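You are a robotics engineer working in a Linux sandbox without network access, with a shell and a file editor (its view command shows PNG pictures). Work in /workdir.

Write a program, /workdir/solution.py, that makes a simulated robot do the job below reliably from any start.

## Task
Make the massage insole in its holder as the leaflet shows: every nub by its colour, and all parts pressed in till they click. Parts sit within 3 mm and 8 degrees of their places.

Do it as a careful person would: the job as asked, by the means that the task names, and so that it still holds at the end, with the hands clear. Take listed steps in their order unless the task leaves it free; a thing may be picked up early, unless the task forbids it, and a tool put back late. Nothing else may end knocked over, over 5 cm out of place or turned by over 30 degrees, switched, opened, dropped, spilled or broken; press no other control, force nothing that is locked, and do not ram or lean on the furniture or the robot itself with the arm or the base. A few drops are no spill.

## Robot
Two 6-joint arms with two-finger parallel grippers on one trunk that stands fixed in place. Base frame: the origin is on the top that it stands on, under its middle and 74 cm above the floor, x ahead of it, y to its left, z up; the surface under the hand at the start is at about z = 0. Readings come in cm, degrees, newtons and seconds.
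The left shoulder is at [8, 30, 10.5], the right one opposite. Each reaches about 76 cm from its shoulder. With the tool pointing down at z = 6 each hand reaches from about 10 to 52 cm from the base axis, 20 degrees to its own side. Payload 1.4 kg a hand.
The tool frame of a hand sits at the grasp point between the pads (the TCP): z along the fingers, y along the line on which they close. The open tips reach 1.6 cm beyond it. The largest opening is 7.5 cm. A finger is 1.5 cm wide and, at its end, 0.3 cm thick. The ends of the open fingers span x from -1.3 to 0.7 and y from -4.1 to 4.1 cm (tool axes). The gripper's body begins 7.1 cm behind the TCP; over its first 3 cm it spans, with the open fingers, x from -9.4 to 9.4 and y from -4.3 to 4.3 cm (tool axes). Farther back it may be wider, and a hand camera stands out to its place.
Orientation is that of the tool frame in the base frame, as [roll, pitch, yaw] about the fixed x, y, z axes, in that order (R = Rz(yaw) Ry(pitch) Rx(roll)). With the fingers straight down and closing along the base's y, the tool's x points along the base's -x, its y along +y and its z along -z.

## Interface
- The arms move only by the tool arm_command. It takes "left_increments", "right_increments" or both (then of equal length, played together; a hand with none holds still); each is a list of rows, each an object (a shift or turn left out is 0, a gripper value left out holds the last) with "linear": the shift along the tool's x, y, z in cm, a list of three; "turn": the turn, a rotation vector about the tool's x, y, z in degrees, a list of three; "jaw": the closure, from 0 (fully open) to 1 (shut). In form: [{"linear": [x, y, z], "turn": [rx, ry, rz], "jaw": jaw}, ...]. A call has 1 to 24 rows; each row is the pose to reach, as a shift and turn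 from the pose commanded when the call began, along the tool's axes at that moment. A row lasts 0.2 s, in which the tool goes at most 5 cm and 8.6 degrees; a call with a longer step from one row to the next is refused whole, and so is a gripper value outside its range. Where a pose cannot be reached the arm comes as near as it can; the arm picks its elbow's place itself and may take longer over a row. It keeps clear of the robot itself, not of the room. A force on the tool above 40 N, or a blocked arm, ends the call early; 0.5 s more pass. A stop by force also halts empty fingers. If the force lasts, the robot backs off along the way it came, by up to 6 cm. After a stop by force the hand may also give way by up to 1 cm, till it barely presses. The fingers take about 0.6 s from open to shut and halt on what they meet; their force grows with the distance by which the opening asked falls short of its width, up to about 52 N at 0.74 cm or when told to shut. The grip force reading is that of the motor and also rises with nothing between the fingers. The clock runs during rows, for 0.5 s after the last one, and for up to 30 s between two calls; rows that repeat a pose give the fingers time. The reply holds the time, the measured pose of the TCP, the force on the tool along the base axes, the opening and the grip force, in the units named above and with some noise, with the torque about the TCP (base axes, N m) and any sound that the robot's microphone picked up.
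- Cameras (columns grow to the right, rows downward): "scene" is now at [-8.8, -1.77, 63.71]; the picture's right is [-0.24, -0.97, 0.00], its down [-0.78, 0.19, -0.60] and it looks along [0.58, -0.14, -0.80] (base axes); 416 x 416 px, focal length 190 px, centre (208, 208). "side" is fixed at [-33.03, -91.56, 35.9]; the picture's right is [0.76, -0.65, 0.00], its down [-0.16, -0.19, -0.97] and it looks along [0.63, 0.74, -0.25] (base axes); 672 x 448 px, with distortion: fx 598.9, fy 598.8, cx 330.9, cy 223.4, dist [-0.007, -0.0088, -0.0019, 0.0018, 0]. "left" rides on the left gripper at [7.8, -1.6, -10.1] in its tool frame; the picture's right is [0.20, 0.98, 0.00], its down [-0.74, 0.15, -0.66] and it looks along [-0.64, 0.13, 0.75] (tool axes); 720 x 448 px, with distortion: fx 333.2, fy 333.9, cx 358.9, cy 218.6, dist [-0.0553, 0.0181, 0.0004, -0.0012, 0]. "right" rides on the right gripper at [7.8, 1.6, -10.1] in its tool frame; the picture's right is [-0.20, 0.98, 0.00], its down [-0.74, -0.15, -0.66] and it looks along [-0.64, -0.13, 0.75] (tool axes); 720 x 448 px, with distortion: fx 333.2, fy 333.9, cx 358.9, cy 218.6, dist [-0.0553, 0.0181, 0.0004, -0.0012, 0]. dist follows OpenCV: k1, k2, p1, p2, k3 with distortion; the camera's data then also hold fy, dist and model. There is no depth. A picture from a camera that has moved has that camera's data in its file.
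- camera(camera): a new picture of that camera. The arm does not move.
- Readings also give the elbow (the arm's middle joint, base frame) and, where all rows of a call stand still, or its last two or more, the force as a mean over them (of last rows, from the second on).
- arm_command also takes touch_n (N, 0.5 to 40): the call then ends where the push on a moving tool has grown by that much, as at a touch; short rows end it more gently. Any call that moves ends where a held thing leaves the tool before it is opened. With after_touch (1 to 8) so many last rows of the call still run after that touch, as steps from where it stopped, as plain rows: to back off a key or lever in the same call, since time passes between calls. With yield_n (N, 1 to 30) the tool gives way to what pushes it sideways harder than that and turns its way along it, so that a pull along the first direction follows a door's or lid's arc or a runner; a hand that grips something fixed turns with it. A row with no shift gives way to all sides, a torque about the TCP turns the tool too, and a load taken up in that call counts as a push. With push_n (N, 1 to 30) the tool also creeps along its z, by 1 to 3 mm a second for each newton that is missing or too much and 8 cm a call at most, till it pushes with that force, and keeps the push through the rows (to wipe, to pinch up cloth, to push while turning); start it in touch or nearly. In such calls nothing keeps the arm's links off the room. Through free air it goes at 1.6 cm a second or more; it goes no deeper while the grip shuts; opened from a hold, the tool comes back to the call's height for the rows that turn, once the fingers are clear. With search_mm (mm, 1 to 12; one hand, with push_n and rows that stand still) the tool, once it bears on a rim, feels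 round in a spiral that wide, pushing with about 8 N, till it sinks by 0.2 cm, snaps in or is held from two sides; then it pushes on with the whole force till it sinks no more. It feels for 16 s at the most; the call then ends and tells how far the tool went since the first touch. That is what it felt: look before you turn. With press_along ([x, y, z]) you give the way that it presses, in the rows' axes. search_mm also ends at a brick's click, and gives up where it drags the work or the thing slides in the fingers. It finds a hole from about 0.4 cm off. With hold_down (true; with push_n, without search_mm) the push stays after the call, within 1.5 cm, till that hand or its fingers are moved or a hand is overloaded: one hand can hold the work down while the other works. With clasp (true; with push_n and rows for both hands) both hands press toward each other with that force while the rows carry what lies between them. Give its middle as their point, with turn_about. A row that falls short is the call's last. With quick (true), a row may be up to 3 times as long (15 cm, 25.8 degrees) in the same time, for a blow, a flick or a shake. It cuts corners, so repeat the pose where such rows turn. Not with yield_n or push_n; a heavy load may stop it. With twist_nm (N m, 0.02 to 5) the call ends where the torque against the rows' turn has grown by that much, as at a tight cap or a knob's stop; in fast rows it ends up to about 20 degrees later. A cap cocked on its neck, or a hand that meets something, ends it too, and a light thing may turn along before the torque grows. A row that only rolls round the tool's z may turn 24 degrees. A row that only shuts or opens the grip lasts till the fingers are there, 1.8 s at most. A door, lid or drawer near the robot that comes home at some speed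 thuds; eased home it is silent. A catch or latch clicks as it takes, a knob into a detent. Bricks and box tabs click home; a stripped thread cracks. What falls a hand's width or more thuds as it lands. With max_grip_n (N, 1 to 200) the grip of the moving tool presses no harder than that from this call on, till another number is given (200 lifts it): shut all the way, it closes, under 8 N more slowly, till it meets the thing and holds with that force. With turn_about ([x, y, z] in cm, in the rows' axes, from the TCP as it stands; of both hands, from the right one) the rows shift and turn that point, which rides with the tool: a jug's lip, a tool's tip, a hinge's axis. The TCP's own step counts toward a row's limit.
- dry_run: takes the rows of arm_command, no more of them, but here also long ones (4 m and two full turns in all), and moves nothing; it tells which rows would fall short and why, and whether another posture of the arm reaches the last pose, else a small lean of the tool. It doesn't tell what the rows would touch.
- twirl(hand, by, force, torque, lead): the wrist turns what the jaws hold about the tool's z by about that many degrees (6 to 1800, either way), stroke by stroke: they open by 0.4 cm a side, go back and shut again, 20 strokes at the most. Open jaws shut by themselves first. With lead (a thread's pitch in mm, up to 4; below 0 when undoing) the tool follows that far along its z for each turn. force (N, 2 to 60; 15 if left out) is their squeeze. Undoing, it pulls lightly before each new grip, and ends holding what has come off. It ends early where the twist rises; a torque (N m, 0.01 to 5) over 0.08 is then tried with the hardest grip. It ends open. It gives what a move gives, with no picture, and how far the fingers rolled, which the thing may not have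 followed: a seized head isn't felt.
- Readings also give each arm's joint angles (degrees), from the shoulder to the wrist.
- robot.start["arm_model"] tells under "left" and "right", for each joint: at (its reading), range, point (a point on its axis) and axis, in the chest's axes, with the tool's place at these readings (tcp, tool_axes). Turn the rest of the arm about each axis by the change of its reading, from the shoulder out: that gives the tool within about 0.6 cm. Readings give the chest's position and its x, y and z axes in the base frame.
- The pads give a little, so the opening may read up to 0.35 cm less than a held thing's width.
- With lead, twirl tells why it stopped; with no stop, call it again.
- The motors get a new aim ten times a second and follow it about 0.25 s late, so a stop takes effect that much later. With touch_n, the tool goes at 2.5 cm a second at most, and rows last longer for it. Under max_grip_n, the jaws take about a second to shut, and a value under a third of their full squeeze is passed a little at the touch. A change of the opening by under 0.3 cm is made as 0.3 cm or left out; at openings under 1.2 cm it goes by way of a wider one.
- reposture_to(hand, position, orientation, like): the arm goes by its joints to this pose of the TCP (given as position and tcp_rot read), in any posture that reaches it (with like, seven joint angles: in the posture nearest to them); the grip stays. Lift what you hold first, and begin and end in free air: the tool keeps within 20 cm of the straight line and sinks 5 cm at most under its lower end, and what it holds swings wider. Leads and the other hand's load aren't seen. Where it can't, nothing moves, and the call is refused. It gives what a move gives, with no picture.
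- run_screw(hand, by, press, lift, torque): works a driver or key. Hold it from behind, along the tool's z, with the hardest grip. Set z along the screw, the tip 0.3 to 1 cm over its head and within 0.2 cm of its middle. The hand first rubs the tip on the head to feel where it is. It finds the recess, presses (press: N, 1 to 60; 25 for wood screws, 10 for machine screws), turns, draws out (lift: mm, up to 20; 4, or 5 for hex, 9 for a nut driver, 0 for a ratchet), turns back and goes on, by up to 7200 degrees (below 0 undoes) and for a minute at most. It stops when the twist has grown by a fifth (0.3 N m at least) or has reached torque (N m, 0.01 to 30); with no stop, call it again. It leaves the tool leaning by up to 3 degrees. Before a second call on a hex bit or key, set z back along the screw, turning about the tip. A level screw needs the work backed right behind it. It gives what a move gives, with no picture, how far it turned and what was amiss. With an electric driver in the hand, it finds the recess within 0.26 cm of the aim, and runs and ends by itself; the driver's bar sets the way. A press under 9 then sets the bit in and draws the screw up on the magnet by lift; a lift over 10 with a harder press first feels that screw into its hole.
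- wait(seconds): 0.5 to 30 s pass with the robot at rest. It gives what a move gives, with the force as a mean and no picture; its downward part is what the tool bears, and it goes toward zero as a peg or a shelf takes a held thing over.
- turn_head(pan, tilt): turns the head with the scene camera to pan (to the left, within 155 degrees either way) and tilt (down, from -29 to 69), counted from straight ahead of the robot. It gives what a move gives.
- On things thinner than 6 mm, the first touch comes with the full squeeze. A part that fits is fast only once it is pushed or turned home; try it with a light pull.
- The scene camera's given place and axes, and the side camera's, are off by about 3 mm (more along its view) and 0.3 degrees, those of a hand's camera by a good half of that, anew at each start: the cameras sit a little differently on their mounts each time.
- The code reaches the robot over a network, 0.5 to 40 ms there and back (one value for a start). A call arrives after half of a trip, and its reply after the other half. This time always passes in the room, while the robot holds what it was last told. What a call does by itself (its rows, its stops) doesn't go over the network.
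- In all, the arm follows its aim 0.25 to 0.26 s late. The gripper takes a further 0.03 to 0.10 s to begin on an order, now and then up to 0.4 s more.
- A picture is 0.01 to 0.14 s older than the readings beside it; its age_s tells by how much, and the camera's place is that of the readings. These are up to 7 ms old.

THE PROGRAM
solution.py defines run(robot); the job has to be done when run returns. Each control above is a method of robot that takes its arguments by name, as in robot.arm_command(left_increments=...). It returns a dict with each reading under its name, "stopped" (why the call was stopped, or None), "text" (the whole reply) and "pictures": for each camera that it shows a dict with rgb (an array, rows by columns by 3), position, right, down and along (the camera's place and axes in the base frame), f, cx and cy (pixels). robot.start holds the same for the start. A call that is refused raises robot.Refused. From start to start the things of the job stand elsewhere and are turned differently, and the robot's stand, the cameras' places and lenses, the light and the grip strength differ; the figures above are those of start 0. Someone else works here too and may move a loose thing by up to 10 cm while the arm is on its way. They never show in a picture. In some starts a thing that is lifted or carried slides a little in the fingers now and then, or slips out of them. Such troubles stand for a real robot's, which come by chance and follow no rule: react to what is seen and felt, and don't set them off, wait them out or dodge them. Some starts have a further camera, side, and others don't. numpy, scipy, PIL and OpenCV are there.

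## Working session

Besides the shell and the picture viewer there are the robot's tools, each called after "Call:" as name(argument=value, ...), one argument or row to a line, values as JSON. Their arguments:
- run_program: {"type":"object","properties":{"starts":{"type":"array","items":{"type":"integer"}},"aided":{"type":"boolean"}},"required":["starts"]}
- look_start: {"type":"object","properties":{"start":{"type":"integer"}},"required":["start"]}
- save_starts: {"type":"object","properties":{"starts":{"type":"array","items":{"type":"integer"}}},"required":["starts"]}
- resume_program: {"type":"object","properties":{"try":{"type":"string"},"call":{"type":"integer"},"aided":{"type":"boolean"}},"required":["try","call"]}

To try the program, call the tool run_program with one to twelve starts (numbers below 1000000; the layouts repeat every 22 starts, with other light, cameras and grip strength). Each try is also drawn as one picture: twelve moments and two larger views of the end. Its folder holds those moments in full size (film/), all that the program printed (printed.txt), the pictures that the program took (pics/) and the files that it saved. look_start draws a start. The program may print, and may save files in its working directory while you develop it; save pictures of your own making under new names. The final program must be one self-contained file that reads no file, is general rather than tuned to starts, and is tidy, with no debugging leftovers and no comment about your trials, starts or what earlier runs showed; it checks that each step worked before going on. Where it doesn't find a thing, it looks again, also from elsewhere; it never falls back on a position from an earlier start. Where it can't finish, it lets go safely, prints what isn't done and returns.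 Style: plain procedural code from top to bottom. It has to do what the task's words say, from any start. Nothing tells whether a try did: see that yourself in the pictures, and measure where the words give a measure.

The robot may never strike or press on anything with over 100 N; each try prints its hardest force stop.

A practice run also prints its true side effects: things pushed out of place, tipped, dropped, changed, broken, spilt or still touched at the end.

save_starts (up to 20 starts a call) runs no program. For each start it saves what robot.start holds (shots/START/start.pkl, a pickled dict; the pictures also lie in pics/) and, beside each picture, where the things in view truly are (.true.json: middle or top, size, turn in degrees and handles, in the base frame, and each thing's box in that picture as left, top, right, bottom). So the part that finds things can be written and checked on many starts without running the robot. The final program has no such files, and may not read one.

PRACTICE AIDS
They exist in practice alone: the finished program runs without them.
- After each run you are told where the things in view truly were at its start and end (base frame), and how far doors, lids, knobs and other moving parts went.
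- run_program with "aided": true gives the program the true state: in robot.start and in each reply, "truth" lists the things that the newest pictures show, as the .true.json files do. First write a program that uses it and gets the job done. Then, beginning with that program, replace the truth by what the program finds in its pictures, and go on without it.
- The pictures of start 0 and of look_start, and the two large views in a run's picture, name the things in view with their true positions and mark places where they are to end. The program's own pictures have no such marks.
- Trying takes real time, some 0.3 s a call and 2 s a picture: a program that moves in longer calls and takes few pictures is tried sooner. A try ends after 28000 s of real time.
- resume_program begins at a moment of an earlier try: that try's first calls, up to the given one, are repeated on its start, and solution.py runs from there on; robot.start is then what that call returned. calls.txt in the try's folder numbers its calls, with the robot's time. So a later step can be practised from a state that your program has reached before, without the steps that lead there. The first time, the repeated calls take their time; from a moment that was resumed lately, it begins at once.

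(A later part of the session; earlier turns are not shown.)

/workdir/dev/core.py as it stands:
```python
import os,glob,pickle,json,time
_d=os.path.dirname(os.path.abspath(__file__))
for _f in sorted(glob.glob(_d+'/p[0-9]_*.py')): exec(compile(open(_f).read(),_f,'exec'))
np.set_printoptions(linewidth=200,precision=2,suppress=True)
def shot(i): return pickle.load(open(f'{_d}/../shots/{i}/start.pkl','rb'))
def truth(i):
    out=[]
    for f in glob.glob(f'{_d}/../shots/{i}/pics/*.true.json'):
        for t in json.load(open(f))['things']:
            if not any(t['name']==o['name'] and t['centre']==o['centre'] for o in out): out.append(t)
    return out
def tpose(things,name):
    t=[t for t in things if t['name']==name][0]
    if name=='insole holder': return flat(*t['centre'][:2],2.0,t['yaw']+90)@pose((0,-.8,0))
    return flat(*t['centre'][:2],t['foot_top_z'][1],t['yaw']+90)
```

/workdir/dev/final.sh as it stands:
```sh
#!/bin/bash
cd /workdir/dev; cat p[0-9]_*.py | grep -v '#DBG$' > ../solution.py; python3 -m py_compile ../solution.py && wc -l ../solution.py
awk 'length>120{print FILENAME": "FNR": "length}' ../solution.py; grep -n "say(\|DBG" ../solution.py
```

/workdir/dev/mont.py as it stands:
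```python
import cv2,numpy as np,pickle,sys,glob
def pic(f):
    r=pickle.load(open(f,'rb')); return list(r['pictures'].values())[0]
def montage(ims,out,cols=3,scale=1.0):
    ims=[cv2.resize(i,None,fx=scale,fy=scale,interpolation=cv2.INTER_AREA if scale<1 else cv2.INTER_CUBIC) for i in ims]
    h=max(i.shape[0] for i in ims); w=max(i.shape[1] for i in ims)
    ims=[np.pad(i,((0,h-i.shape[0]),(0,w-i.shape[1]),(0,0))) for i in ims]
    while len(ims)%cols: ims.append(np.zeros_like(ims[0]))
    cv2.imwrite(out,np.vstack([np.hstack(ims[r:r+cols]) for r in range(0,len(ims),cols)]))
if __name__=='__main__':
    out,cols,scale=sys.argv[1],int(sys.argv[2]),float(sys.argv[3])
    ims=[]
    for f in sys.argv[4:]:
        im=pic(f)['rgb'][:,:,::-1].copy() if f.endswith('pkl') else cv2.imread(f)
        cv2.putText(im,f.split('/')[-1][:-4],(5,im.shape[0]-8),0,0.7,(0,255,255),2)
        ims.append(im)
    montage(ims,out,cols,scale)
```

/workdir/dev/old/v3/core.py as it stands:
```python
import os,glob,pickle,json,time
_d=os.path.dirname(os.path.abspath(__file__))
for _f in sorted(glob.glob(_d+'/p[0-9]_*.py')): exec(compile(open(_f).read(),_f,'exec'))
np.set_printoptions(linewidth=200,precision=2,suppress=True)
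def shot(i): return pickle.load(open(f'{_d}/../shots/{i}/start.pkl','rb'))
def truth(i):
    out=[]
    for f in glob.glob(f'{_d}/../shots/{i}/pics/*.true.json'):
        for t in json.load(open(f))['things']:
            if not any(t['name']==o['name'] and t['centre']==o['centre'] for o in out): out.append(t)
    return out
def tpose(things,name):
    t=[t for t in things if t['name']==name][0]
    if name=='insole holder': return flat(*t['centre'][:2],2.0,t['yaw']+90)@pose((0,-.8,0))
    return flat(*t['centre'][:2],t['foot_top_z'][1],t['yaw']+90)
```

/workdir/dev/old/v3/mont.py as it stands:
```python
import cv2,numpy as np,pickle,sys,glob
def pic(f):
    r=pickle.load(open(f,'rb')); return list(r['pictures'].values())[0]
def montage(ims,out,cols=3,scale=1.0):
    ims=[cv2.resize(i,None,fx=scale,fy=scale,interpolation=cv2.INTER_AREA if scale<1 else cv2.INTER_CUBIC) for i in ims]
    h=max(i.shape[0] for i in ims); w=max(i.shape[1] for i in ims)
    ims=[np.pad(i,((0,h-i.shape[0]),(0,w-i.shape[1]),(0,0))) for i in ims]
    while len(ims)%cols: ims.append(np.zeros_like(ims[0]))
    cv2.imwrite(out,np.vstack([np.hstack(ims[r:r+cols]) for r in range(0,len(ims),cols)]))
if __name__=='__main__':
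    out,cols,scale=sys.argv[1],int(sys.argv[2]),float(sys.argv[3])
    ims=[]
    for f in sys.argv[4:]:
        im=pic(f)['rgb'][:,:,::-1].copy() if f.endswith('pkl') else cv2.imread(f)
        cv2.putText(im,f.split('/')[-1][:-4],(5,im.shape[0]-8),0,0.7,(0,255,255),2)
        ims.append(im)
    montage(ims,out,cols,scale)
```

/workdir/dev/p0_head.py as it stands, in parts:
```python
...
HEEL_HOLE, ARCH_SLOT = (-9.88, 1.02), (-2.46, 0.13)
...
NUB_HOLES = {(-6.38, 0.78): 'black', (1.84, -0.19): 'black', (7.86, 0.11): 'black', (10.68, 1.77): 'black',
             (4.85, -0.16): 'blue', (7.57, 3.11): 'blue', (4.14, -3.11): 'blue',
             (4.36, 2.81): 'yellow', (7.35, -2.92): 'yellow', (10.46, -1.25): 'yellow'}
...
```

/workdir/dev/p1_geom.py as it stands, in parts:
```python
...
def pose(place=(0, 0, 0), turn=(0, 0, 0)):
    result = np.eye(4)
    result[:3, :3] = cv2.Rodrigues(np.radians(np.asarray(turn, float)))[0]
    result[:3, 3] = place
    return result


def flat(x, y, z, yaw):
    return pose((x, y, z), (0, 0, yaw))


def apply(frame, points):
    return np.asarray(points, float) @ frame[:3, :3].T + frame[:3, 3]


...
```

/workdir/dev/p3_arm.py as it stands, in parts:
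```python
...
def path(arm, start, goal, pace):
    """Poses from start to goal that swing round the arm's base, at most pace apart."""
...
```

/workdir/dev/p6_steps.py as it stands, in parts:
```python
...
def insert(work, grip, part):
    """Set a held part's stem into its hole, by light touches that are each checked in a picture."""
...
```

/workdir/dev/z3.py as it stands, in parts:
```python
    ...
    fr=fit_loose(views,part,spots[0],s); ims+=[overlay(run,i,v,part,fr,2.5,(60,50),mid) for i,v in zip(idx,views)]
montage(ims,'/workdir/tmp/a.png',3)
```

Call:
run_program(
  starts=[68,69,70,71,72,73,74,75,76,77,78,79],
)

```text
start 68: the program ran to its end; ended at 478 s after 322 calls; force stops 0; side effects: none; picture: runs/034_start68/film.png
truly, at the start (base frame, cm): insole holder middle [36.6, 5.3, 1.5], turned -96.0 degrees; moulded footbed middle [36.1, 23.8, 2.1], turned -96.0 degrees; heel cushion middle [30.5, 37.3, 1.9], turned -96.0 degrees; arch support middle [42.4, 36.0, 2.1], turned -96.0 degrees; black massage nub middle [32.2, -13.8, 2.1], turned -100.0 degrees; yellow massage nub middle [44.0, -15.8, 2.1], turned -100.0 degrees; blue massage nub middle [26.3, -12.8, 2.1], turned -100.0 degrees; black massage nub middle [37.1, -20.7, 2.1], turned -100.0 degrees; yellow massage nub middle [31.2, -19.7, 2.1], turned -100.0 degrees; yellow massage nub middle [25.3, -18.7, 2.1], turned -100.0 degrees; blue massage nub middle [36.1, -26.6, 2.1], turned -100.0 degrees; blue massage nub middle [30.2, -25.6, 2.1], turned -100.0 degrees; black massage nub middle [24.2, -24.6, 2.1], turned -100.0 degrees; black massage nub middle [38.1, -14.8, 2.1], turned -100.0 degrees; footbed board middle [36.7, 29.6, 0.9], turned -96.0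 degrees; nub board middle [33.9, -21.7, 0.9], turned -100.0 degrees
truly, at the end (base frame, cm): insole holder middle [36.6, 5.3, 1.5], turned -96.0 degrees; moulded footbed middle [36.4, 4.5, 2.4], turned -96.0 degrees; heel cushion middle [26.7, 6.5, 2.9], turned -102.0 degrees; arch support middle [34.0, 4.8, 3.1], turned -96.0 degrees; black massage nub middle [38.2, 4.1, 3.1], turned -65.0 degrees; yellow massage nub middle [46.7, 2.1, 3.1], turned -79.0 degrees; blue massage nub middle [40.2, 0.9, 3.1], turned -35.0 degrees; black massage nub middle [30.2, 5.9, 3.1], turned -50.0 degrees; yellow massage nub middle [43.4, 0.8, 3.1], turned -80.0 degrees; yellow massage nub middle [41.0, 6.8, 3.1], turned -50.0 degrees; blue massage nub middle [44.2, 6.8, 3.1], turned -65.0 degrees; blue massage nub middle [41.2, 3.8, 3.1], turned -171.0 degrees; black massage nub middle [47.2, 5.1, 3.1], turned -35.0 degrees; black massage nub middle [44.2, 3.8, 3.1], turned -95.0 degrees; work t-shirt middle [35.2, 68.2, 4.8], its own corners (two of the hem, then the upper outer ends) [[36.1, 58.8, 0.8], [33.3, 69.2, 0.6], [48.1, 60.1, 1.6], [29.3, 61.3, 0.5]], the middle of its top edge [38.5, 79.2, 0.8], 12% lying open; laundry tub middle [37.5, 69.0, 4.3], turned 0.0 degrees

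start 69: the program ran to its end; ended at 488 s after 333 calls; force stops 0; side effects: none; picture: runs/034_start69/film.png
truly, at the start (base frame, cm): insole holder middle [30.6, 5.7, 1.5], turned -91.0 degrees; moulded footbed middle [31.9, 25.9, 2.1], turned -92.0 degrees; heel cushion middle [25.3, 38.9, 1.9], turned -92.0 degrees; arch support middle [37.3, 38.5, 2.1], turned -92.0 degrees; black massage nub middle [27.7, -13.5, 2.1], turned -91.0 degrees; yellow massage nub middle [39.7, -13.7, 2.1], turned -91.0 degrees; blue massage nub middle [21.7, -13.4, 2.1], turned -91.0 degrees; black massage nub middle [33.5, -19.6, 2.1], turned -91.0 degrees; yellow massage nub middle [27.5, -19.5, 2.1], turned -91.0 degrees; yellow massage nub middle [21.5, -19.4, 2.1], turned -91.0 degrees; blue massage nub middle [33.4, -25.6, 2.1], turned -91.0 degrees; blue massage nub middle [27.4, -25.5, 2.1], turned -91.0 degrees; black massage nub middle [21.4, -25.4, 2.1], turned -91.0 degrees; black massage nub middle [33.7, -13.6, 2.1], turned -91.0 degrees; footbed board middle [32.1, 31.7, 0.9], turned -92.0 degrees; nub board middle [30.5, -21.1, 0.9], turned -91.0 degrees
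truly, at the end (base frame, cm): insole holder middle [30.6, 5.7, 1.5], turned -91.0 degrees; moulded footbed middle [30.5, 4.8, 2.4], turned -91.0 degrees; heel cushion middle [20.7, 6.0, 2.9], turned -95.0 degrees; arch support middle [28.1, 5.0, 3.1], turned -91.0 degrees; black massage nub middle [38.4, 4.8, 3.1], turned -92.0 degrees; yellow massage nub middle [40.9, 3.4, 3.1], turned -75.0 degrees; blue massage nub middle [34.6, 1.6, 3.1], turned -92.0 degrees; black massage nub middle [32.3, 4.6, 3.1], turned -45.0 degrees; yellow massage nub middle [37.8, 1.8, 3.1], turned -76.0 degrees; yellow massage nub middle [34.9, 7.5, 3.1], turned 179.0 degrees; blue massage nub middle [38.1, 7.8, 3.1], turned -61.0 degrees; blue massage nub middle [35.3, 4.6, 3.1], turned -60.0 degrees; black massage nub middle [24.2, 5.7, 3.1], turned -16.0 degrees; black massage nub middle [41.2, 6.4, 3.1], turned -75.0 degrees; work t-shirt middle [30.2, 68.2, 4.8], its own corners (two of the hem, then the upper outer ends) [[31.1, 58.8, 0.8], [28.3, 69.2, 0.6], [43.1, 60.1, 1.6], [24.3, 61.3, 0.5]], the middle of its top edge [33.5, 79.2, 0.8], 12% lying open; laundry tub middle [32.5, 69.0, 4.3], turned 0.0 degrees

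start 70: the program ran to its end; ended at 466 s after 313 calls; force stops 0; side effects: none; picture: runs/034_start70/film.png
truly, at the start (base frame, cm): insole holder middle [32.1, 7.8, 1.5], turned -84.0 degrees; moulded footbed middle [31.7, 27.6, 2.1], turned -90.0 degrees; heel cushion middle [24.7, 40.4, 1.9], turned -90.0 degrees; arch support middle [36.7, 40.4, 2.1], turned -90.0 degrees; black massage nub middle [28.3, -13.9, 2.1], turned -92.0 degrees; yellow massage nub middle [40.3, -14.3, 2.1], turned -92.0 degrees; blue massage nub middle [22.3, -13.7, 2.1], turned -92.0 degrees; black massage nub middle [34.1, -20.1, 2.1], turned -92.0 degrees; yellow massage nub middle [28.1, -19.9, 2.1], turned -92.0 degrees; yellow massage nub middle [22.1, -19.7, 2.1], turned -92.0 degrees; blue massage nub middle [33.9, -26.1, 2.1], turned -92.0 degrees; blue massage nub middle [27.9, -25.9, 2.1], turned -92.0 degrees; black massage nub middle [21.9, -25.7, 2.1], turned -92.0 degrees; black massage nub middle [34.3, -14.1, 2.1], turned -92.0 degrees; footbed board middle [31.7, 33.4, 0.9], turned -90.0 degrees; nub board middle [31.0, -21.5, 0.9], turned -92.0 degrees
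truly, at the end (base frame, cm): insole holder middle [32.1, 7.8, 1.5], turned -84.0 degrees; moulded footbed middle [32.2, 7.0, 2.4], turned -84.0 degrees; heel cushion middle [22.3, 7.0, 2.9], turned -91.0 degrees; arch support middle [29.7, 6.8, 3.1], turned -84.0 degrees; black massage nub middle [34.0, 7.0, 3.1], turned -84.0 degrees; yellow massage nub middle [42.7, 6.8, 3.1], turned -68.0 degrees; blue massage nub middle [36.6, 4.3, 3.1], turned -160.0 degrees; black massage nub middle [25.8, 7.1, 3.1], turned -38.0 degrees; yellow massage nub middle [39.8, 4.8, 3.1], turned 171.0 degrees; yellow massage nub middle [36.2, 10.2, 3.1], turned -39.0 degrees; blue massage nub middle [39.4, 10.8, 3.1], turned -53.0 degrees; blue massage nub middle [37.0, 7.3, 3.1], turned -158.0 degrees; black massage nub middle [42.6, 9.8, 3.1], turned -9.0 degrees; black massage nub middle [40.0, 7.9, 3.1], turned -70.0 degrees; work t-shirt middle [30.2, 68.2, 4.8], its own corners (two of the hem, then the upper outer ends) [[31.1, 58.8, 0.8], [28.3, 69.2, 0.6], [43.1, 60.1, 1.6], [24.3, 61.3, 0.5]], the middle of its top edge [33.5, 79.2, 0.8], 12% lying open; laundry tub middle [32.5, 69.0, 4.3], turned 0.0 degrees

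start 71: the program ran to its end; ended at 513 s after 344 calls; force stops 0; side effects: none; picture: runs/034_start71/film.png
truly, at the start (base frame, cm): insole holder middle [32.2, 11.7, 1.5], turned -85.0 degrees; moulded footbed middle [31.1, 27.7, 2.1], turned -90.0 degrees; heel cushion middle [24.0, 40.5, 1.9], turned -90.0 degrees; arch support middle [36.0, 40.5, 2.1], turned -90.0 degrees; black massage nub middle [28.2, -13.2, 2.1], turned -92.0 degrees; yellow massage nub middle [40.2, -13.7, 2.1], turned -92.0 degrees; blue massage nub middle [22.2, -13.0, 2.1], turned -92.0 degrees; black massage nub middle [34.0, -19.5, 2.1], turned -92.0 degrees; yellow massage nub middle [28.0, -19.2, 2.1], turned -92.0 degrees; yellow massage nub middle [22.0, -19.0, 2.1], turned -92.0 degrees; blue massage nub middle [33.7, -25.5, 2.1], turned -92.0 degrees; blue massage nub middle [27.7, -25.2, 2.1], turned -92.0 degrees; black massage nub middle [21.7, -25.0, 2.1], turned -92.0 degrees; black massage nub middle [34.2, -13.5, 2.1], turned -92.0 degrees; footbed board middle [31.0, 33.5, 0.9], turned -90.0 degrees; nub board middle [30.9, -20.8, 0.9], turned -92.0 degrees
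truly, at the end (base frame, cm): insole holder middle [32.2, 11.7, 1.5], turned -85.0 degrees; moulded footbed middle [32.2, 10.9, 2.4], turned -85.0 degrees; heel cushion middle [22.3, 11.1, 2.9], turned -91.0 degrees; arch support middle [29.7, 10.8, 3.1], turned -85.0 degrees; black massage nub middle [40.0, 11.6, 3.1], turned -55.0 degrees; yellow massage nub middle [42.7, 10.5, 3.1], turned -70.0 degrees; blue massage nub middle [36.6, 8.1, 3.1], turned -55.0 degrees; black massage nub middle [25.8, 11.1, 3.1], turned -55.0 degrees; yellow massage nub middle [39.7, 8.6, 3.1], turned -70.0 degrees; yellow massage nub middle [36.3, 14.0, 3.1], turned -40.0 degrees; blue massage nub middle [39.5, 14.6, 3.1], turned -54.0 degrees; blue massage nub middle [37.0, 11.1, 3.1], turned -26.0 degrees; black massage nub middle [34.0, 10.8, 3.1], turned -25.0 degrees; black massage nub middle [42.7, 13.5, 3.1], turned -55.0 degrees; work t-shirt middle [30.2, 68.2, 4.8], its own corners (two of the hem, then the upper outer ends) [[31.1, 58.8, 0.8], [28.3, 69.2, 0.6], [43.1, 60.1, 1.6], [24.3, 61.3, 0.5]], the middle of its top edge [33.5, 79.2, 0.8], 12% lying open; laundry tub middle [32.5, 69.0, 4.3], turned 0.0 degrees

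start 72: the program ran to its end; ended at 420 s after 299 calls; force stops 0; side effects: none; picture: runs/034_start72/film.png
truly, at the start (base frame, cm): insole holder middle [32.3, -18.7, 1.5], turned -90.0 degrees; moulded footbed middle [32.8, 6.1, 2.1], turned -89.0 degrees; heel cushion middle [25.5, 18.8, 1.9], turned -89.0 degrees; arch support middle [37.5, 19.0, 2.1], turned -89.0 degrees; black massage nub middle [27.1, -33.4, 2.1], turned -93.0 degrees; yellow massage nub middle [39.1, -33.9, 2.1], turned -93.0 degrees; blue massage nub middle [21.1, -33.1, 2.1], turned -93.0 degrees; black massage nub middle [32.8, -39.6, 2.1], turned -93.0 degrees; yellow massage nub middle [26.8, -39.4, 2.1], turned -93.0 degrees; yellow massage nub middle [20.8, -39.1, 2.1], turned -93.0 degrees; blue massage nub middle [32.6, -45.6, 2.1], turned -93.0 degrees; blue massage nub middle [26.6, -45.4, 2.1], turned -93.0 degrees; black massage nub middle [20.6, -45.1, 2.1], turned -93.0 degrees; black massage nub middle [33.1, -33.6, 2.1], turned -93.0 degrees; footbed board middle [32.7, 11.9, 0.9], turned -89.0 degrees; work t-shirt middle [30.2, 48.2, 4.8], its own corners (two of the hem, then the upper outer ends) [[31.1, 38.8, 0.8], [28.3, 49.2, 0.6], [43.1, 40.1, 1.6], [24.3, 41.3, 0.5]], the middle of its top edge [33.5, 59.2, 0.8], 12% lying open
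truly, at the end (base frame, cm): insole holder middle [32.3, -18.7, 1.5], turned -90.0 degrees; moulded footbed middle [32.4, -19.5, 2.4], turned -89.0 degrees; heel cushion middle [22.5, -18.7, 2.9], turned -99.0 degrees; arch support middle [29.9, -19.4, 3.1], turned -90.0 degrees; black massage nub middle [40.2, -19.2, 3.1], turned -74.0 degrees; yellow massage nub middle [42.8, -20.5, 3.1], turned -74.0 degrees; blue massage nub middle [36.6, -22.5, 3.1], turned -28.0 degrees; black massage nub middle [34.2, -19.6, 3.1], turned -60.0 degrees; yellow massage nub middle [39.7, -22.2, 3.1], turned -59.0 degrees; yellow massage nub middle [36.6, -16.6, 3.1], turned 2.0 degrees; blue massage nub middle [39.8, -16.2, 3.1], turned -29.0 degrees; blue massage nub middle [37.2, -19.5, 3.1], turned -44.0 degrees; black massage nub middle [26.0, -18.8, 3.1], turned -14.0 degrees; black massage nub middle [43.0, -17.5, 3.1], turned -74.0 degrees; work t-shirt middle [30.2, 48.2, 4.8], its own corners (two of the hem, then the upper outer ends) [[31.1, 38.8, 0.8], [28.3, 49.2, 0.6], [43.1, 40.1, 1.6], [24.3, 41.3, 0.5]], the middle of its top edge [33.5, 59.2, 0.8], 12% lying open; laundry tub middle [32.5, 49.0, 4.3], turned 0.0 degrees

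start 73: the program ran to its end; ended at 420 s after 287 calls; force stops 0; side effects: none; picture: runs/034_start73/film.png
truly, at the start (base frame, cm): insole holder middle [32.8, -18.7, 1.5], turned -87.0 degrees; moulded footbed middle [29.9, 6.7, 2.1], turned -94.0 degrees; heel cushion middle [23.8, 20.0, 1.9], turned -94.0 degrees; arch support middle [35.8, 19.2, 2.1], turned -94.0 degrees; black massage nub middle [25.0, -35.8, 2.1], turned -84.0 degrees; yellow massage nub middle [36.9, -34.6, 2.1], turned -84.0 degrees; blue massage nub middle [19.0, -36.4, 2.1], turned -84.0 degrees; black massage nub middle [31.6, -41.2, 2.1], turned -84.0 degrees; yellow massage nub middle [25.6, -41.8, 2.1], turned -84.0 degrees; yellow massage nub middle [19.6, -42.4, 2.1], turned -84.0 degrees; blue massage nub middle [32.2, -47.1, 2.1], turned -84.0 degrees; blue massage nub middle [26.2, -47.7, 2.1], turned -84.0 degrees; black massage nub middle [20.2, -48.3, 2.1], turned -84.0 degrees; black massage nub middle [31.0, -35.2, 2.1], turned -84.0 degrees; nub board middle [28.7, -42.9, 0.9], turned -84.0 degrees; work t-shirt middle [30.2, 48.2, 4.8], its own corners (two of the hem, then the upper outer ends) [[31.1, 38.8, 0.8], [28.3, 49.2, 0.6], [43.1, 40.1, 1.6], [24.3, 41.3, 0.5]], the middle of its top edge [33.5, 59.2, 0.8], 12% lying open
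truly, at the end (base frame, cm): insole holder middle [32.8, -18.7, 1.5], turned -87.0 degrees; moulded footbed middle [32.8, -19.5, 2.4], turned -86.0 degrees; heel cushion middle [22.9, -19.1, 2.9], turned -93.0 degrees; arch support middle [30.4, -19.5, 3.1], turned -89.0 degrees; black massage nub middle [40.7, -18.9, 3.1], turned -56.0 degrees; yellow massage nub middle [43.3, -20.1, 3.1], turned -57.0 degrees; blue massage nub middle [37.2, -22.3, 3.1], turned 5.0 degrees; black massage nub middle [34.7, -19.6, 3.1], turned -41.0 degrees; yellow massage nub middle [40.3, -21.9, 3.1], turned -41.0 degrees; yellow massage nub middle [37.0, -16.4, 3.1], turned -10.0 degrees; blue massage nub middle [40.2, -15.9, 3.1], turned -41.0 degrees; blue massage nub middle [37.7, -19.3, 3.1], turned -26.0 degrees; black massage nub middle [26.4, -19.1, 3.1], turned -11.0 degrees; black massage nub middle [43.3, -17.0, 3.1], turned -57.0 degrees; work t-shirt middle [30.2, 48.2, 4.8], its own corners (two of the hem, then the upper outer ends) [[31.1, 38.8, 0.8], [28.3, 49.2, 0.6], [43.1, 40.1, 1.6], [24.3, 41.3, 0.5]], the middle of its top edge [33.5, 59.2, 0.8], 12% lying open; laundry tub middle [32.5, 49.0, 4.3], turned 0.0 degrees

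start 74: the program ran to its end; ended at 539 s after 359 calls; force stops 0; side effects: none; picture: runs/034_start74/film.png
truly, at the start (base frame, cm): insole holder middle [32.8, 8.7, 1.5], turned -94.0 degrees; moulded footbed middle [31.6, 27.0, 2.1], turned -88.0 degrees; heel cushion middle [24.0, 39.6, 1.9], turned -88.0 degrees; arch support middle [36.0, 40.0, 2.1], turned -88.0 degrees; black massage nub middle [27.7, -13.1, 2.1], turned -92.0 degrees; yellow massage nub middle [39.7, -13.5, 2.1], turned -92.0 degrees; blue massage nub middle [21.7, -12.9, 2.1], turned -92.0 degrees; black massage nub middle [33.5, -19.3, 2.1], turned -92.0 degrees; yellow massage nub middle [27.5, -19.1, 2.1], turned -92.0 degrees; yellow massage nub middle [21.5, -18.9, 2.1], turned -92.0 degrees; blue massage nub middle [33.3, -25.3, 2.1], turned -92.0 degrees; blue massage nub middle [27.3, -25.1, 2.1], turned -92.0 degrees; black massage nub middle [21.3, -24.9, 2.1], turned -92.0 degrees; black massage nub middle [33.7, -13.3, 2.1], turned -92.0 degrees; footbed board middle [31.3, 32.8, 0.9], turned -88.0 degrees; nub board middle [30.5, -20.7, 0.9], turned -92.0 degrees
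truly, at the end (base frame, cm): insole holder middle [32.8, 8.7, 1.5], turned -94.0 degrees; moulded footbed middle [32.6, 7.8, 2.4], turned -94.0 degrees; heel cushion middle [22.9, 9.5, 2.9], turned -110.0 degrees; arch support middle [30.2, 8.1, 3.1], turned -95.0 degrees; black massage nub middle [40.5, 7.4, 3.1], turned -154.0 degrees; yellow massage nub middle [43.0, 5.8, 3.1], turned -78.0 degrees; blue massage nub middle [36.5, 4.4, 3.1], turned -79.0 degrees; black massage nub middle [26.3, 9.0, 3.1], turned -65.0 degrees; yellow massage nub middle [39.8, 4.4, 3.1], turned -78.0 degrees; yellow massage nub middle [37.2, 10.3, 3.1], turned -34.0 degrees; blue massage nub middle [40.4, 10.4, 3.1], turned -48.0 degrees; blue massage nub middle [37.5, 7.3, 3.1], turned -30.0 degrees; black massage nub middle [34.5, 7.5, 3.1], turned -135.0 degrees; black massage nub middle [43.4, 8.8, 3.1], turned -64.0 degrees; work t-shirt middle [30.2, 68.2, 4.8], its own corners (two of the hem, then the upper outer ends) [[31.1, 58.8, 0.8], [28.3, 69.2, 0.6], [43.1, 60.1, 1.6], [24.3, 61.3, 0.5]], the middle of its top edge [33.5, 79.2, 0.8], 12% lying open; laundry tub middle [32.5, 69.0, 4.3], turned 0.0 degrees

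start 75: the program ran to its end; ended at 471 s after 313 calls; force stops 0; side effects: none; picture: runs/034_start75/film.png
truly, at the start (base frame, cm): insole holder middle [31.8, 7.9, 1.5], turned -89.0 degrees; moulded footbed middle [30.8, 24.1, 2.1], turned -94.0 degrees; heel cushion middle [24.6, 37.3, 1.9], turned -94.0 degrees; arch support middle [36.6, 36.5, 2.1], turned -94.0 degrees; black massage nub middle [27.4, -13.2, 2.1], turned -88.0 degrees; yellow massage nub middle [39.4, -12.8, 2.1], turned -88.0 degrees; blue massage nub middle [21.4, -13.4, 2.1], turned -88.0 degrees; black massage nub middle [33.6, -19.0, 2.1], turned -88.0 degrees; yellow massage nub middle [27.6, -19.2, 2.1], turned -88.0 degrees; yellow massage nub middle [21.6, -19.4, 2.1], turned -88.0 degrees; blue massage nub middle [33.8, -25.0, 2.1], turned -88.0 degrees; blue massage nub middle [27.8, -25.2, 2.1], turned -88.0 degrees; black massage nub middle [21.8, -25.4, 2.1], turned -88.0 degrees; footbed board middle [31.1, 29.9, 0.9], turned -94.0 degrees; nub board middle [30.7, -20.6, 0.9], turned -88.0 degrees; massage insole leaflet middle [59.5, 6.3, 13.3], turned -91.0 degrees
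truly, at the end (base frame, cm): insole holder middle [31.8, 7.9, 1.5], turned -89.0 degrees; moulded footbed middle [31.7, 7.0, 2.4], turned -90.0 degrees; heel cushion middle [21.9, 8.0, 2.9], turned -115.0 degrees; arch support middle [29.3, 7.1, 3.1], turned -90.0 degrees; black massage nub middle [39.6, 7.2, 3.1], turned -75.0 degrees; yellow massage nub middle [42.2, 5.8, 3.1], turned -74.0 degrees; blue massage nub middle [35.9, 3.9, 3.1], turned -90.0 degrees; black massage nub middle [33.6, 6.8, 3.1], turned -134.0 degrees; yellow massage nub middle [39.1, 4.2, 3.1], turned 16.0 degrees; yellow massage nub middle [36.1, 9.8, 3.1], turned -29.0 degrees; blue massage nub middle [39.3, 10.2, 3.1], turned -59.0 degrees; blue massage nub middle [36.6, 6.9, 3.1], turned -163.0 degrees; black massage nub middle [25.4, 7.8, 3.1], turned 1.0 degrees; black massage nub middle [42.4, 8.8, 3.1], turned -60.0 degrees; work t-shirt middle [30.2, 68.2, 4.8], its own corners (two of the hem, then the upper outer ends) [[31.1, 58.8, 0.8], [28.3, 69.2, 0.6], [43.1, 60.1, 1.6], [24.3, 61.3, 0.5]], the middle of its top edge [33.5, 79.2, 0.8], 12% lying open; laundry tub middle [32.5, 69.0, 4.3], turned 0.0 degrees

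start 76: the program ran to its end; ended at 419 s after 300 calls; force stops 0; side effects: none; picture: runs/034_start76/film.png
truly, at the start (base frame, cm): insole holder middle [30.9, -19.0, 1.5], turned -92.0 degrees; moulded footbed middle [31.3, 7.2, 2.1], turned -89.0 degrees; heel cushion middle [23.9, 19.8, 1.9], turned -89.0 degrees; arch support middle [35.9, 20.1, 2.1], turned -89.0 degrees; black massage nub middle [28.0, -34.0, 2.1], turned -90.0 degrees; yellow massage nub middle [40.0, -34.0, 2.1], turned -90.0 degrees; blue massage nub middle [22.0, -34.0, 2.1], turned -90.0 degrees; black massage nub middle [34.0, -40.0, 2.1], turned -90.0 degrees; yellow massage nub middle [28.0, -40.0, 2.1], turned -90.0 degrees; yellow massage nub middle [22.0, -40.0, 2.1], turned -90.0 degrees; blue massage nub middle [34.0, -46.0, 2.1], turned -90.0 degrees; blue massage nub middle [28.0, -46.0, 2.1], turned -90.0 degrees; black massage nub middle [22.0, -46.0, 2.1], turned -90.0 degrees; black massage nub middle [34.0, -34.0, 2.1], turned -90.0 degrees; footbed board middle [31.1, 13.0, 0.9], turned -89.0 degrees; work t-shirt middle [30.2, 48.2, 4.8], its own corners (two of the hem, then the upper outer ends) [[31.1, 38.8, 0.8], [28.3, 49.2, 0.6], [43.1, 40.1, 1.6], [24.3, 41.3, 0.5]], the middle of its top edge [33.5, 59.2, 0.8], 12% lying open
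truly, at the end (base frame, cm): insole holder middle [30.9, -19.0, 1.5], turned -92.0 degrees; moulded footbed middle [30.9, -19.8, 2.4], turned -91.0 degrees; heel cushion middle [21.1, -18.5, 2.9], turned -84.0 degrees; arch support middle [28.4, -19.6, 3.1], turned -92.0 degrees; black massage nub middle [38.7, -19.8, 3.1], turned -62.0 degrees; yellow massage nub middle [41.3, -21.3, 3.1], turned -76.0 degrees; blue massage nub middle [35.0, -23.0, 3.1], turned -16.0 degrees; black massage nub middle [32.7, -20.0, 3.1], turned -47.0 degrees; yellow massage nub middle [38.2, -22.8, 3.1], turned -62.0 degrees; yellow massage nub middle [35.3, -17.1, 3.1], turned -1.0 degrees; blue massage nub middle [38.5, -16.8, 3.1], turned -32.0 degrees; blue massage nub middle [35.7, -20.0, 3.1], turned -46.0 degrees; black massage nub middle [24.6, -18.8, 3.1], turned -16.0 degrees; black massage nub middle [41.6, -18.2, 3.1], turned -76.0 degrees; work t-shirt middle [30.2, 48.2, 4.8], its own corners (two of the hem, then the upper outer ends) [[31.1, 38.8, 0.8], [28.3, 49.2, 0.6], [43.1, 40.1, 1.6], [24.3, 41.3, 0.5]], the middle of its top edge [33.5, 59.2, 0.8], 12% lying open; laundry tub middle [32.5, 49.0, 4.3], turned 0.0 degrees

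start 77: the program ran to its end; ended at 457 s after 307 calls; force stops 0; side effects: none; picture: runs/034_start77/film.png
truly, at the start (base frame, cm): insole holder middle [31.6, 8.7, 1.5], turned -92.0 degrees; moulded footbed middle [31.8, 26.5, 2.1], turned -91.0 degrees; heel cushion middle [25.0, 39.4, 1.9], turned -91.0 degrees; arch support middle [37.0, 39.2, 2.1], turned -91.0 degrees; black massage nub middle [24.9, -15.2, 2.1], turned -77.0 degrees; yellow massage nub middle [36.6, -12.6, 2.1], turned -77.0 degrees; blue massage nub middle [19.0, -16.5, 2.1], turned -77.0 degrees; black massage nub middle [32.0, -19.8, 2.1], turned -77.0 degrees; yellow massage nub middle [26.2, -21.1, 2.1], turned -77.0 degrees; yellow massage nub middle [20.3, -22.4, 2.1], turned -77.0 degrees; blue massage nub middle [33.3, -25.6, 2.1], turned -77.0 degrees; blue massage nub middle [27.5, -26.9, 2.1], turned -77.0 degrees; black massage nub middle [21.6, -28.2, 2.1], turned -77.0 degrees; black massage nub middle [30.7, -13.9, 2.1], turned -77.0 degrees; footbed board middle [31.9, 32.3, 0.9], turned -91.0 degrees; nub board middle [29.4, -21.9, 0.9], turned -77.0 degrees
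truly, at the end (base frame, cm): insole holder middle [31.6, 8.7, 1.5], turned -92.0 degrees; moulded footbed middle [31.5, 7.9, 2.4], turned -92.0 degrees; heel cushion middle [21.7, 9.3, 2.9], turned -102.0 degrees; arch support middle [29.1, 8.1, 3.1], turned -92.0 degrees; black massage nub middle [39.3, 7.7, 3.1], turned -152.0 degrees; yellow massage nub middle [41.9, 6.2, 3.1], turned -61.0 degrees; blue massage nub middle [35.5, 4.6, 3.1], turned -136.0 degrees; black massage nub middle [33.3, 7.6, 3.1], turned -137.0 degrees; yellow massage nub middle [38.7, 4.7, 3.1], turned -166.0 degrees; yellow massage nub middle [36.0, 10.5, 3.1], turned -2.0 degrees; blue massage nub middle [39.2, 10.7, 3.1], turned -47.0 degrees; blue massage nub middle [36.3, 7.5, 3.1], turned -33.0 degrees; black massage nub middle [25.2, 8.9, 3.1], turned -1.0 degrees; black massage nub middle [42.2, 9.2, 3.1], turned -44.0 degrees; work t-shirt middle [30.2, 68.2, 4.8], its own corners (two of the hem, then the upper outer ends) [[31.1, 58.8, 0.8], [28.3, 69.2, 0.6], [43.1, 60.1, 1.6], [24.3, 61.3, 0.5]], the middle of its top edge [33.5, 79.2, 0.8], 12% lying open; laundry tub middle [32.5, 69.0, 4.3], turned 0.0 degrees

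start 78: the program ran to its end; ended at 450 s after 311 calls; force stops 0; side effects: none; picture: runs/034_start78/film.png
truly, at the start (base frame, cm): insole holder middle [30.8, 6.8, 1.5], turned -101.0 degrees; moulded footbed middle [32.4, 26.1, 2.1], turned -84.0 degrees; heel cushion middle [23.9, 38.1, 1.9], turned -84.0 degrees; arch support middle [35.9, 39.4, 2.1], turned -84.0 degrees; black massage nub middle [28.0, -13.2, 2.1], turned -90.0 degrees; yellow massage nub middle [40.0, -13.1, 2.1], turned -90.0 degrees; blue massage nub middle [22.0, -13.2, 2.1], turned -90.0 degrees; black massage nub middle [34.0, -19.1, 2.1], turned -90.0 degrees; yellow massage nub middle [28.0, -19.2, 2.1], turned -90.0 degrees; yellow massage nub middle [22.0, -19.2, 2.1], turned -90.0 degrees; blue massage nub middle [34.1, -25.1, 2.1], turned -90.0 degrees; blue massage nub middle [28.1, -25.2, 2.1], turned -90.0 degrees; black massage nub middle [22.1, -25.2, 2.1], turned -90.0 degrees; black massage nub middle [34.0, -13.1, 2.1], turned -90.0 degrees; footbed board middle [31.7, 31.9, 0.9], turned -84.0 degrees; nub board middle [31.0, -20.6, 0.9], turned -90.0 degrees
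truly, at the end (base frame, cm): insole holder middle [30.8, 6.8, 1.5], turned -101.0 degrees; moulded footbed middle [30.6, 6.0, 2.4], turned -101.0 degrees; heel cushion middle [21.1, 8.9, 2.9], turned -102.0 degrees; arch support middle [28.2, 6.6, 3.1], turned -100.0 degrees; black massage nub middle [38.3, 4.6, 3.1], turned -71.0 degrees; yellow massage nub middle [40.6, 2.8, 3.1], turned -70.0 degrees; blue massage nub middle [34.1, 2.2, 3.1], turned -71.0 degrees; black massage nub middle [32.3, 5.5, 3.1], turned -39.0 degrees; yellow massage nub middle [37.2, 1.8, 3.1], turned -71.0 degrees; yellow massage nub middle [35.4, 7.9, 3.1], turned -160.0 degrees; blue massage nub middle [38.6, 7.6, 3.1], turned -55.0 degrees; blue massage nub middle [35.3, 4.9, 3.1], turned -55.0 degrees; black massage nub middle [24.5, 8.0, 3.1], turned 4.0 degrees; black massage nub middle [41.4, 5.7, 3.1], turned -70.0 degrees; work t-shirt middle [30.2, 68.2, 4.8], its own corners (two of the hem, then the upper outer ends) [[31.1, 58.8, 0.8], [28.3, 69.2, 0.6], [43.1, 60.1, 1.6], [24.3, 61.3, 0.5]], the middle of its top edge [33.5, 79.2, 0.8], 12% lying open; laundry tub middle [32.5, 69.0, 4.3], turned 0.0 degrees

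start 79: the program ran to its end; ended at 450 s after 300 calls; force stops 0; side effects: none; picture: runs/034_start79/film.png
truly, at the start (base frame, cm): insole holder middle [31.7, 7.9, 1.5], turned -104.0 degrees; moulded footbed middle [31.0, 26.6, 2.1], turned -92.0 degrees; heel cushion middle [24.3, 39.6, 1.9], turned -92.0 degrees; arch support middle [36.3, 39.2, 2.1], turned -92.0 degrees; black massage nub middle [25.9, -15.9, 2.1], turned -80.0 degrees; yellow massage nub middle [37.7, -13.8, 2.1], turned -80.0 degrees; blue massage nub middle [20.0, -16.9, 2.1], turned -80.0 degrees; black massage nub middle [32.9, -20.7, 2.1], turned -80.0 degrees; yellow massage nub middle [27.0, -21.8, 2.1], turned -80.0 degrees; yellow massage nub middle [21.0, -22.8, 2.1], turned -80.0 degrees; blue massage nub middle [33.9, -26.6, 2.1], turned -80.0 degrees; blue massage nub middle [28.0, -27.7, 2.1], turned -80.0 degrees; black massage nub middle [22.1, -28.7, 2.1], turned -80.0 degrees; black massage nub middle [31.8, -14.8, 2.1], turned -80.0 degrees; footbed board middle [31.1, 32.4, 0.9], turned -92.0 degrees; nub board middle [30.2, -22.7, 0.9], turned -80.0 degrees
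truly, at the end (base frame, cm): insole holder middle [31.7, 7.9, 1.5], turned -104.0 degrees; moulded footbed middle [31.5, 7.1, 2.4], turned -104.0 degrees; heel cushion middle [22.2, 10.5, 2.9], turned -116.0 degrees; arch support middle [29.1, 7.8, 3.1], turned -104.0 degrees; black massage nub middle [39.1, 5.3, 3.1], turned -73.0 degrees; yellow massage nub middle [41.3, 3.3, 3.1], turned -57.0 degrees; blue massage nub middle [34.7, 3.1, 3.1], turned 1.0 degrees; black massage nub middle [33.2, 6.5, 3.1], turned -29.0 degrees; yellow massage nub middle [37.9, 2.5, 3.1], turned -134.0 degrees; yellow massage nub middle [36.4, 8.7, 3.1], turned -15.0 degrees; blue massage nub middle [39.6, 8.3, 3.1], turned -44.0 degrees; blue massage nub middle [36.1, 5.8, 3.1], turned -29.0 degrees; black massage nub middle [25.5, 9.4, 3.1], turned -14.0 degrees; black massage nub middle [42.2, 6.2, 3.1], turned -59.0 degrees; work t-shirt middle [30.2, 68.2, 4.8], its own corners (two of the hem, then the upper outer ends) [[31.1, 58.8, 0.8], [28.3, 69.2, 0.6], [43.1, 60.1, 1.6], [24.3, 61.3, 0.5]], the middle of its top edge [33.5, 79.2, 0.8], 12% lying open; laundry tub middle [32.5, 69.0, 4.3], turned 0.0 degrees
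```

```bash
cd /workdir/dev; cat > measure034.py <<'E'
from core import *
# holder(x,y,yaw) | footbed | heel | arch(x,y,yaw) | nubs in the listed order: K Y B K Y Y B B K K
D={
68:"36.6 5.3 -96|36.4 4.5 -96|26.7 6.5|34.0 4.8 -96|38.2 4.1 46.7 2.1 40.2 0.9 30.2 5.9 43.4 0.8 41.0 6.8 44.2 6.8 41.2 3.8 47.2 5.1 44.2 3.8",
69:"30.6 5.7 -91|30.5 4.8 -91|20.7 6.0|28.1 5.0 -91|38.4 4.8 40.9 3.4 34.6 1.6 32.3 4.6 37.8 1.8 34.9 7.5 38.1 7.8 35.3 4.6 24.2 5.7 41.2 6.4",
70:"32.1 7.8 -84|32.2 7.0 -84|22.3 7.0|29.7 6.8 -84|34.0 7.0 42.7 6.8 36.6 4.3 25.8 7.1 39.8 4.8 36.2 10.2 39.4 10.8 37.0 7.3 42.6 9.8 40.0 7.9",
71:"32.2 11.7 -85|32.2 10.9 -85|22.3 11.1|29.7 10.8 -85|40.0 11.6 42.7 10.5 36.6 8.1 25.8 11.1 39.7 8.6 36.3 14.0 39.5 14.6 37.0 11.1 34.0 10.8 42.7 13.5",
72:"32.3 -18.7 -90|32.4 -19.5 -89|22.5 -18.7|29.9 -19.4 -90|40.2 -19.2 42.8 -20.5 36.6 -22.5 34.2 -19.6 39.7 -22.2 36.6 -16.6 39.8 -16.2 37.2 -19.5 26.0 -18.8 43.0 -17.5",
73:"32.8 -18.7 -87|32.8 -19.5 -86|22.9 -19.1|30.4 -19.5 -89|40.7 -18.9 43.3 -20.1 37.2 -22.3 34.7 -19.6 40.3 -21.9 37.0 -16.4 40.2 -15.9 37.7 -19.3 26.4 -19.1 43.3 -17.0",
74:"32.8 8.7 -94|32.6 7.8 -94|22.9 9.5|30.2 8.1 -95|40.5 7.4 43.0 5.8 36.5 4.4 26.3 9.0 39.8 4.4 37.2 10.3 40.4 10.4 37.5 7.3 34.5 7.5 43.4 8.8",
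75:"31.8 7.9 -89|31.7 7.0 -90|21.9 8.0|29.3 7.1 -90|39.6 7.2 42.2 5.8 35.9 3.9 33.6 6.8 39.1 4.2 36.1 9.8 39.3 10.2 36.6 6.9 25.4 7.8 42.4 8.8",
76:"30.9 -19.0 -92|30.9 -19.8 -91|21.1 -18.5|28.4 -19.6 -92|38.7 -19.8 41.3 -21.3 35.0 -23.0 32.7 -20.0 38.2 -22.8 35.3 -17.1 38.5 -16.8 35.7 -20.0 24.6 -18.8 41.6 -18.2",
77:"31.6 8.7 -92|31.5 7.9 -92|21.7 9.3|29.1 8.1 -92|39.3 7.7 41.9 6.2 35.5 4.6 33.3 7.6 38.7 4.7 36.0 10.5 39.2 10.7 36.3 7.5 25.2 8.9 42.2 9.2",
78:"30.8 6.8 -101|30.6 6.0 -101|21.1 8.9|28.2 6.6 -100|38.3 4.6 40.6 2.8 34.1 2.2 32.3 5.5 37.2 1.8 35.4 7.9 38.6 7.6 35.3 4.9 24.5 8.0 41.4 5.7",
79:"31.7 7.9 -104|31.5 7.1 -104|22.2 10.5|29.1 7.8 -104|39.1 5.3 41.3 3.3 34.7 3.1 33.2 6.5 37.9 2.5 36.4 8.7 39.6 8.3 36.1 5.8 25.5 9.4 42.2 6.2"}
cols='black yellow blue black yellow yellow blue blue black black'.split()
for s,t in D.items():
    h,b,heel,arch,n=[np.array(p.split(),float) for p in t.split('|')]
    B=flat(*b[:2],0,b[2]+90); H=flat(*h[:2],0,h[2]+90)@pose((0,-.8,0)); I=np.linalg.inv(B)
    loc=lambda p:apply(I,(*p[:2],0))[:2]
    used=set(); worst=0
    for c,p in zip(cols,n.reshape(-1,2)):
        d,hole=min((np.linalg.norm(loc(p)-k),k) for k,v in NUB_HOLES.items() if v==c); used.add(hole); worst=max(worst,d)
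    print(s,'footbed %.1f mm %d deg'%(10*np.linalg.norm((B-H)[:2,3]),abs(b[2]-h[2])),'heel %.1f'%(10*np.linalg.norm(loc(heel)-HEEL_HOLE)),'arch %.1f mm %d deg'%(10*np.linalg.norm(loc(arch)-ARCH_SLOT),abs(arch[2]-b[2])),'nubs',len(used),'worst %.1f'%(10*worst))
E
python3 measure034.py; cd ../runs; for d in 034_*; do echo $d printed:$(wc -c < $d/printed.txt) pics:$(ls $d/pics/*.png | wc -l) rep: $(grep rep $d/calls.txt | awk '{printf "%s ",$2}'); done
python3 - <<'E'
import cv2,sys,glob
sys.path.insert(0,'/workdir/dev')
from mont import montage
ims=[]
for d in sorted(glob.glob('/workdir/runs/034_*')):
    im=cv2.imread(sorted(glob.glob(d+'/pics/*.png'))[-1])[0:300,210:510].copy()
    cv2.putText(im,d[-2:],(5,im.shape[0]-8),0,0.7,(0,255,255),2); ims.append(im)
montage(ims,'/workdir/tmp/a.png',4,1.25)
E
```

```text
68 footbed 1.2 mm 0 deg heel 0.5 arch 0.9 mm 0 deg nubs 10 worst 0.8
69 footbed 1.3 mm 0 deg heel 0.6 arch 0.6 mm 0 deg nubs 10 worst 0.7
70 footbed 0.2 mm 0 deg heel 0.4 arch 0.8 mm 0 deg nubs 10 worst 0.8
71 footbed 0.7 mm 0 deg heel 0.5 arch 0.4 mm 0 deg nubs 10 worst 1.0
72 footbed 1.0 mm 1 deg heel 0.5 arch 0.4 mm 1 deg nubs 10 worst 1.4
73 footbed 0.4 mm 1 deg heel 0.8 arch 0.8 mm 3 deg nubs 10 worst 0.9
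74 footbed 1.8 mm 0 deg heel 0.9 arch 0.4 mm 1 deg nubs 10 worst 0.8
75 footbed 1.5 mm 1 deg heel 0.8 arch 0.7 mm 0 deg nubs 10 worst 1.3
76 footbed 0.3 mm 1 deg heel 1.2 arch 0.5 mm 1 deg nubs 10 worst 1.3
77 footbed 0.7 mm 0 deg heel 0.5 arch 0.6 mm 0 deg nubs 10 worst 1.0
78 footbed 0.5 mm 0 deg heel 0.1 arch 0.1 mm 1 deg nubs 10 worst 0.9
79 footbed 0.2 mm 0 deg heel 0.4 arch 0.5 mm 0 deg nubs 10 worst 1.0
034_start68 printed:0 pics:74 rep: 0.8 5.6 11.8 58.2 101.0 163.9 462.3 469.6
034_start69 printed:0 pics:77 rep: 0.8 5.3 11.6 44.1 92.8 173.3 478.9
034_start70 printed:0 pics:73 rep: 0.8 5.6 12.2 46.0 94.0 180.9 457.3
034_start71 printed:0 pics:73 rep: 0.8 5.5 11.5 45.7 100.8 169.8 207.2 281.0 354.3 429.7 505.0
034_start72 printed:0 pics:72 rep: 0.8 5.3 11.7 92.8 178.0
034_start73 printed:0 pics:70 rep: 0.8 5.6 12.0 76.6 178.6
034_start74 printed:0 pics:80 rep: 0.8 5.6 11.6 69.4 116.8 193.1 227.9 308.7 530.1
034_start75 printed:0 pics:72 rep: 0.8 5.6 11.9 43.4 90.5 172.4 212.2 279.8 462.5
034_start76 printed:0 pics:72 rep: 0.8 5.4 11.6 84.8 178.3
034_start77 printed:0 pics:72 rep: 0.8 5.5 11.7 44.6 92.1 149.6 188.5 267.6 448.2
034_start78 printed:0 pics:75 rep: 0.8 5.7 12.3 57.7 108.5 180.4 441.2
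034_start79 printed:0 pics:70 rep: 0.8 5.6 11.8 45.3 91.1 156.5 220.2 240.1 434.0 441.3
```

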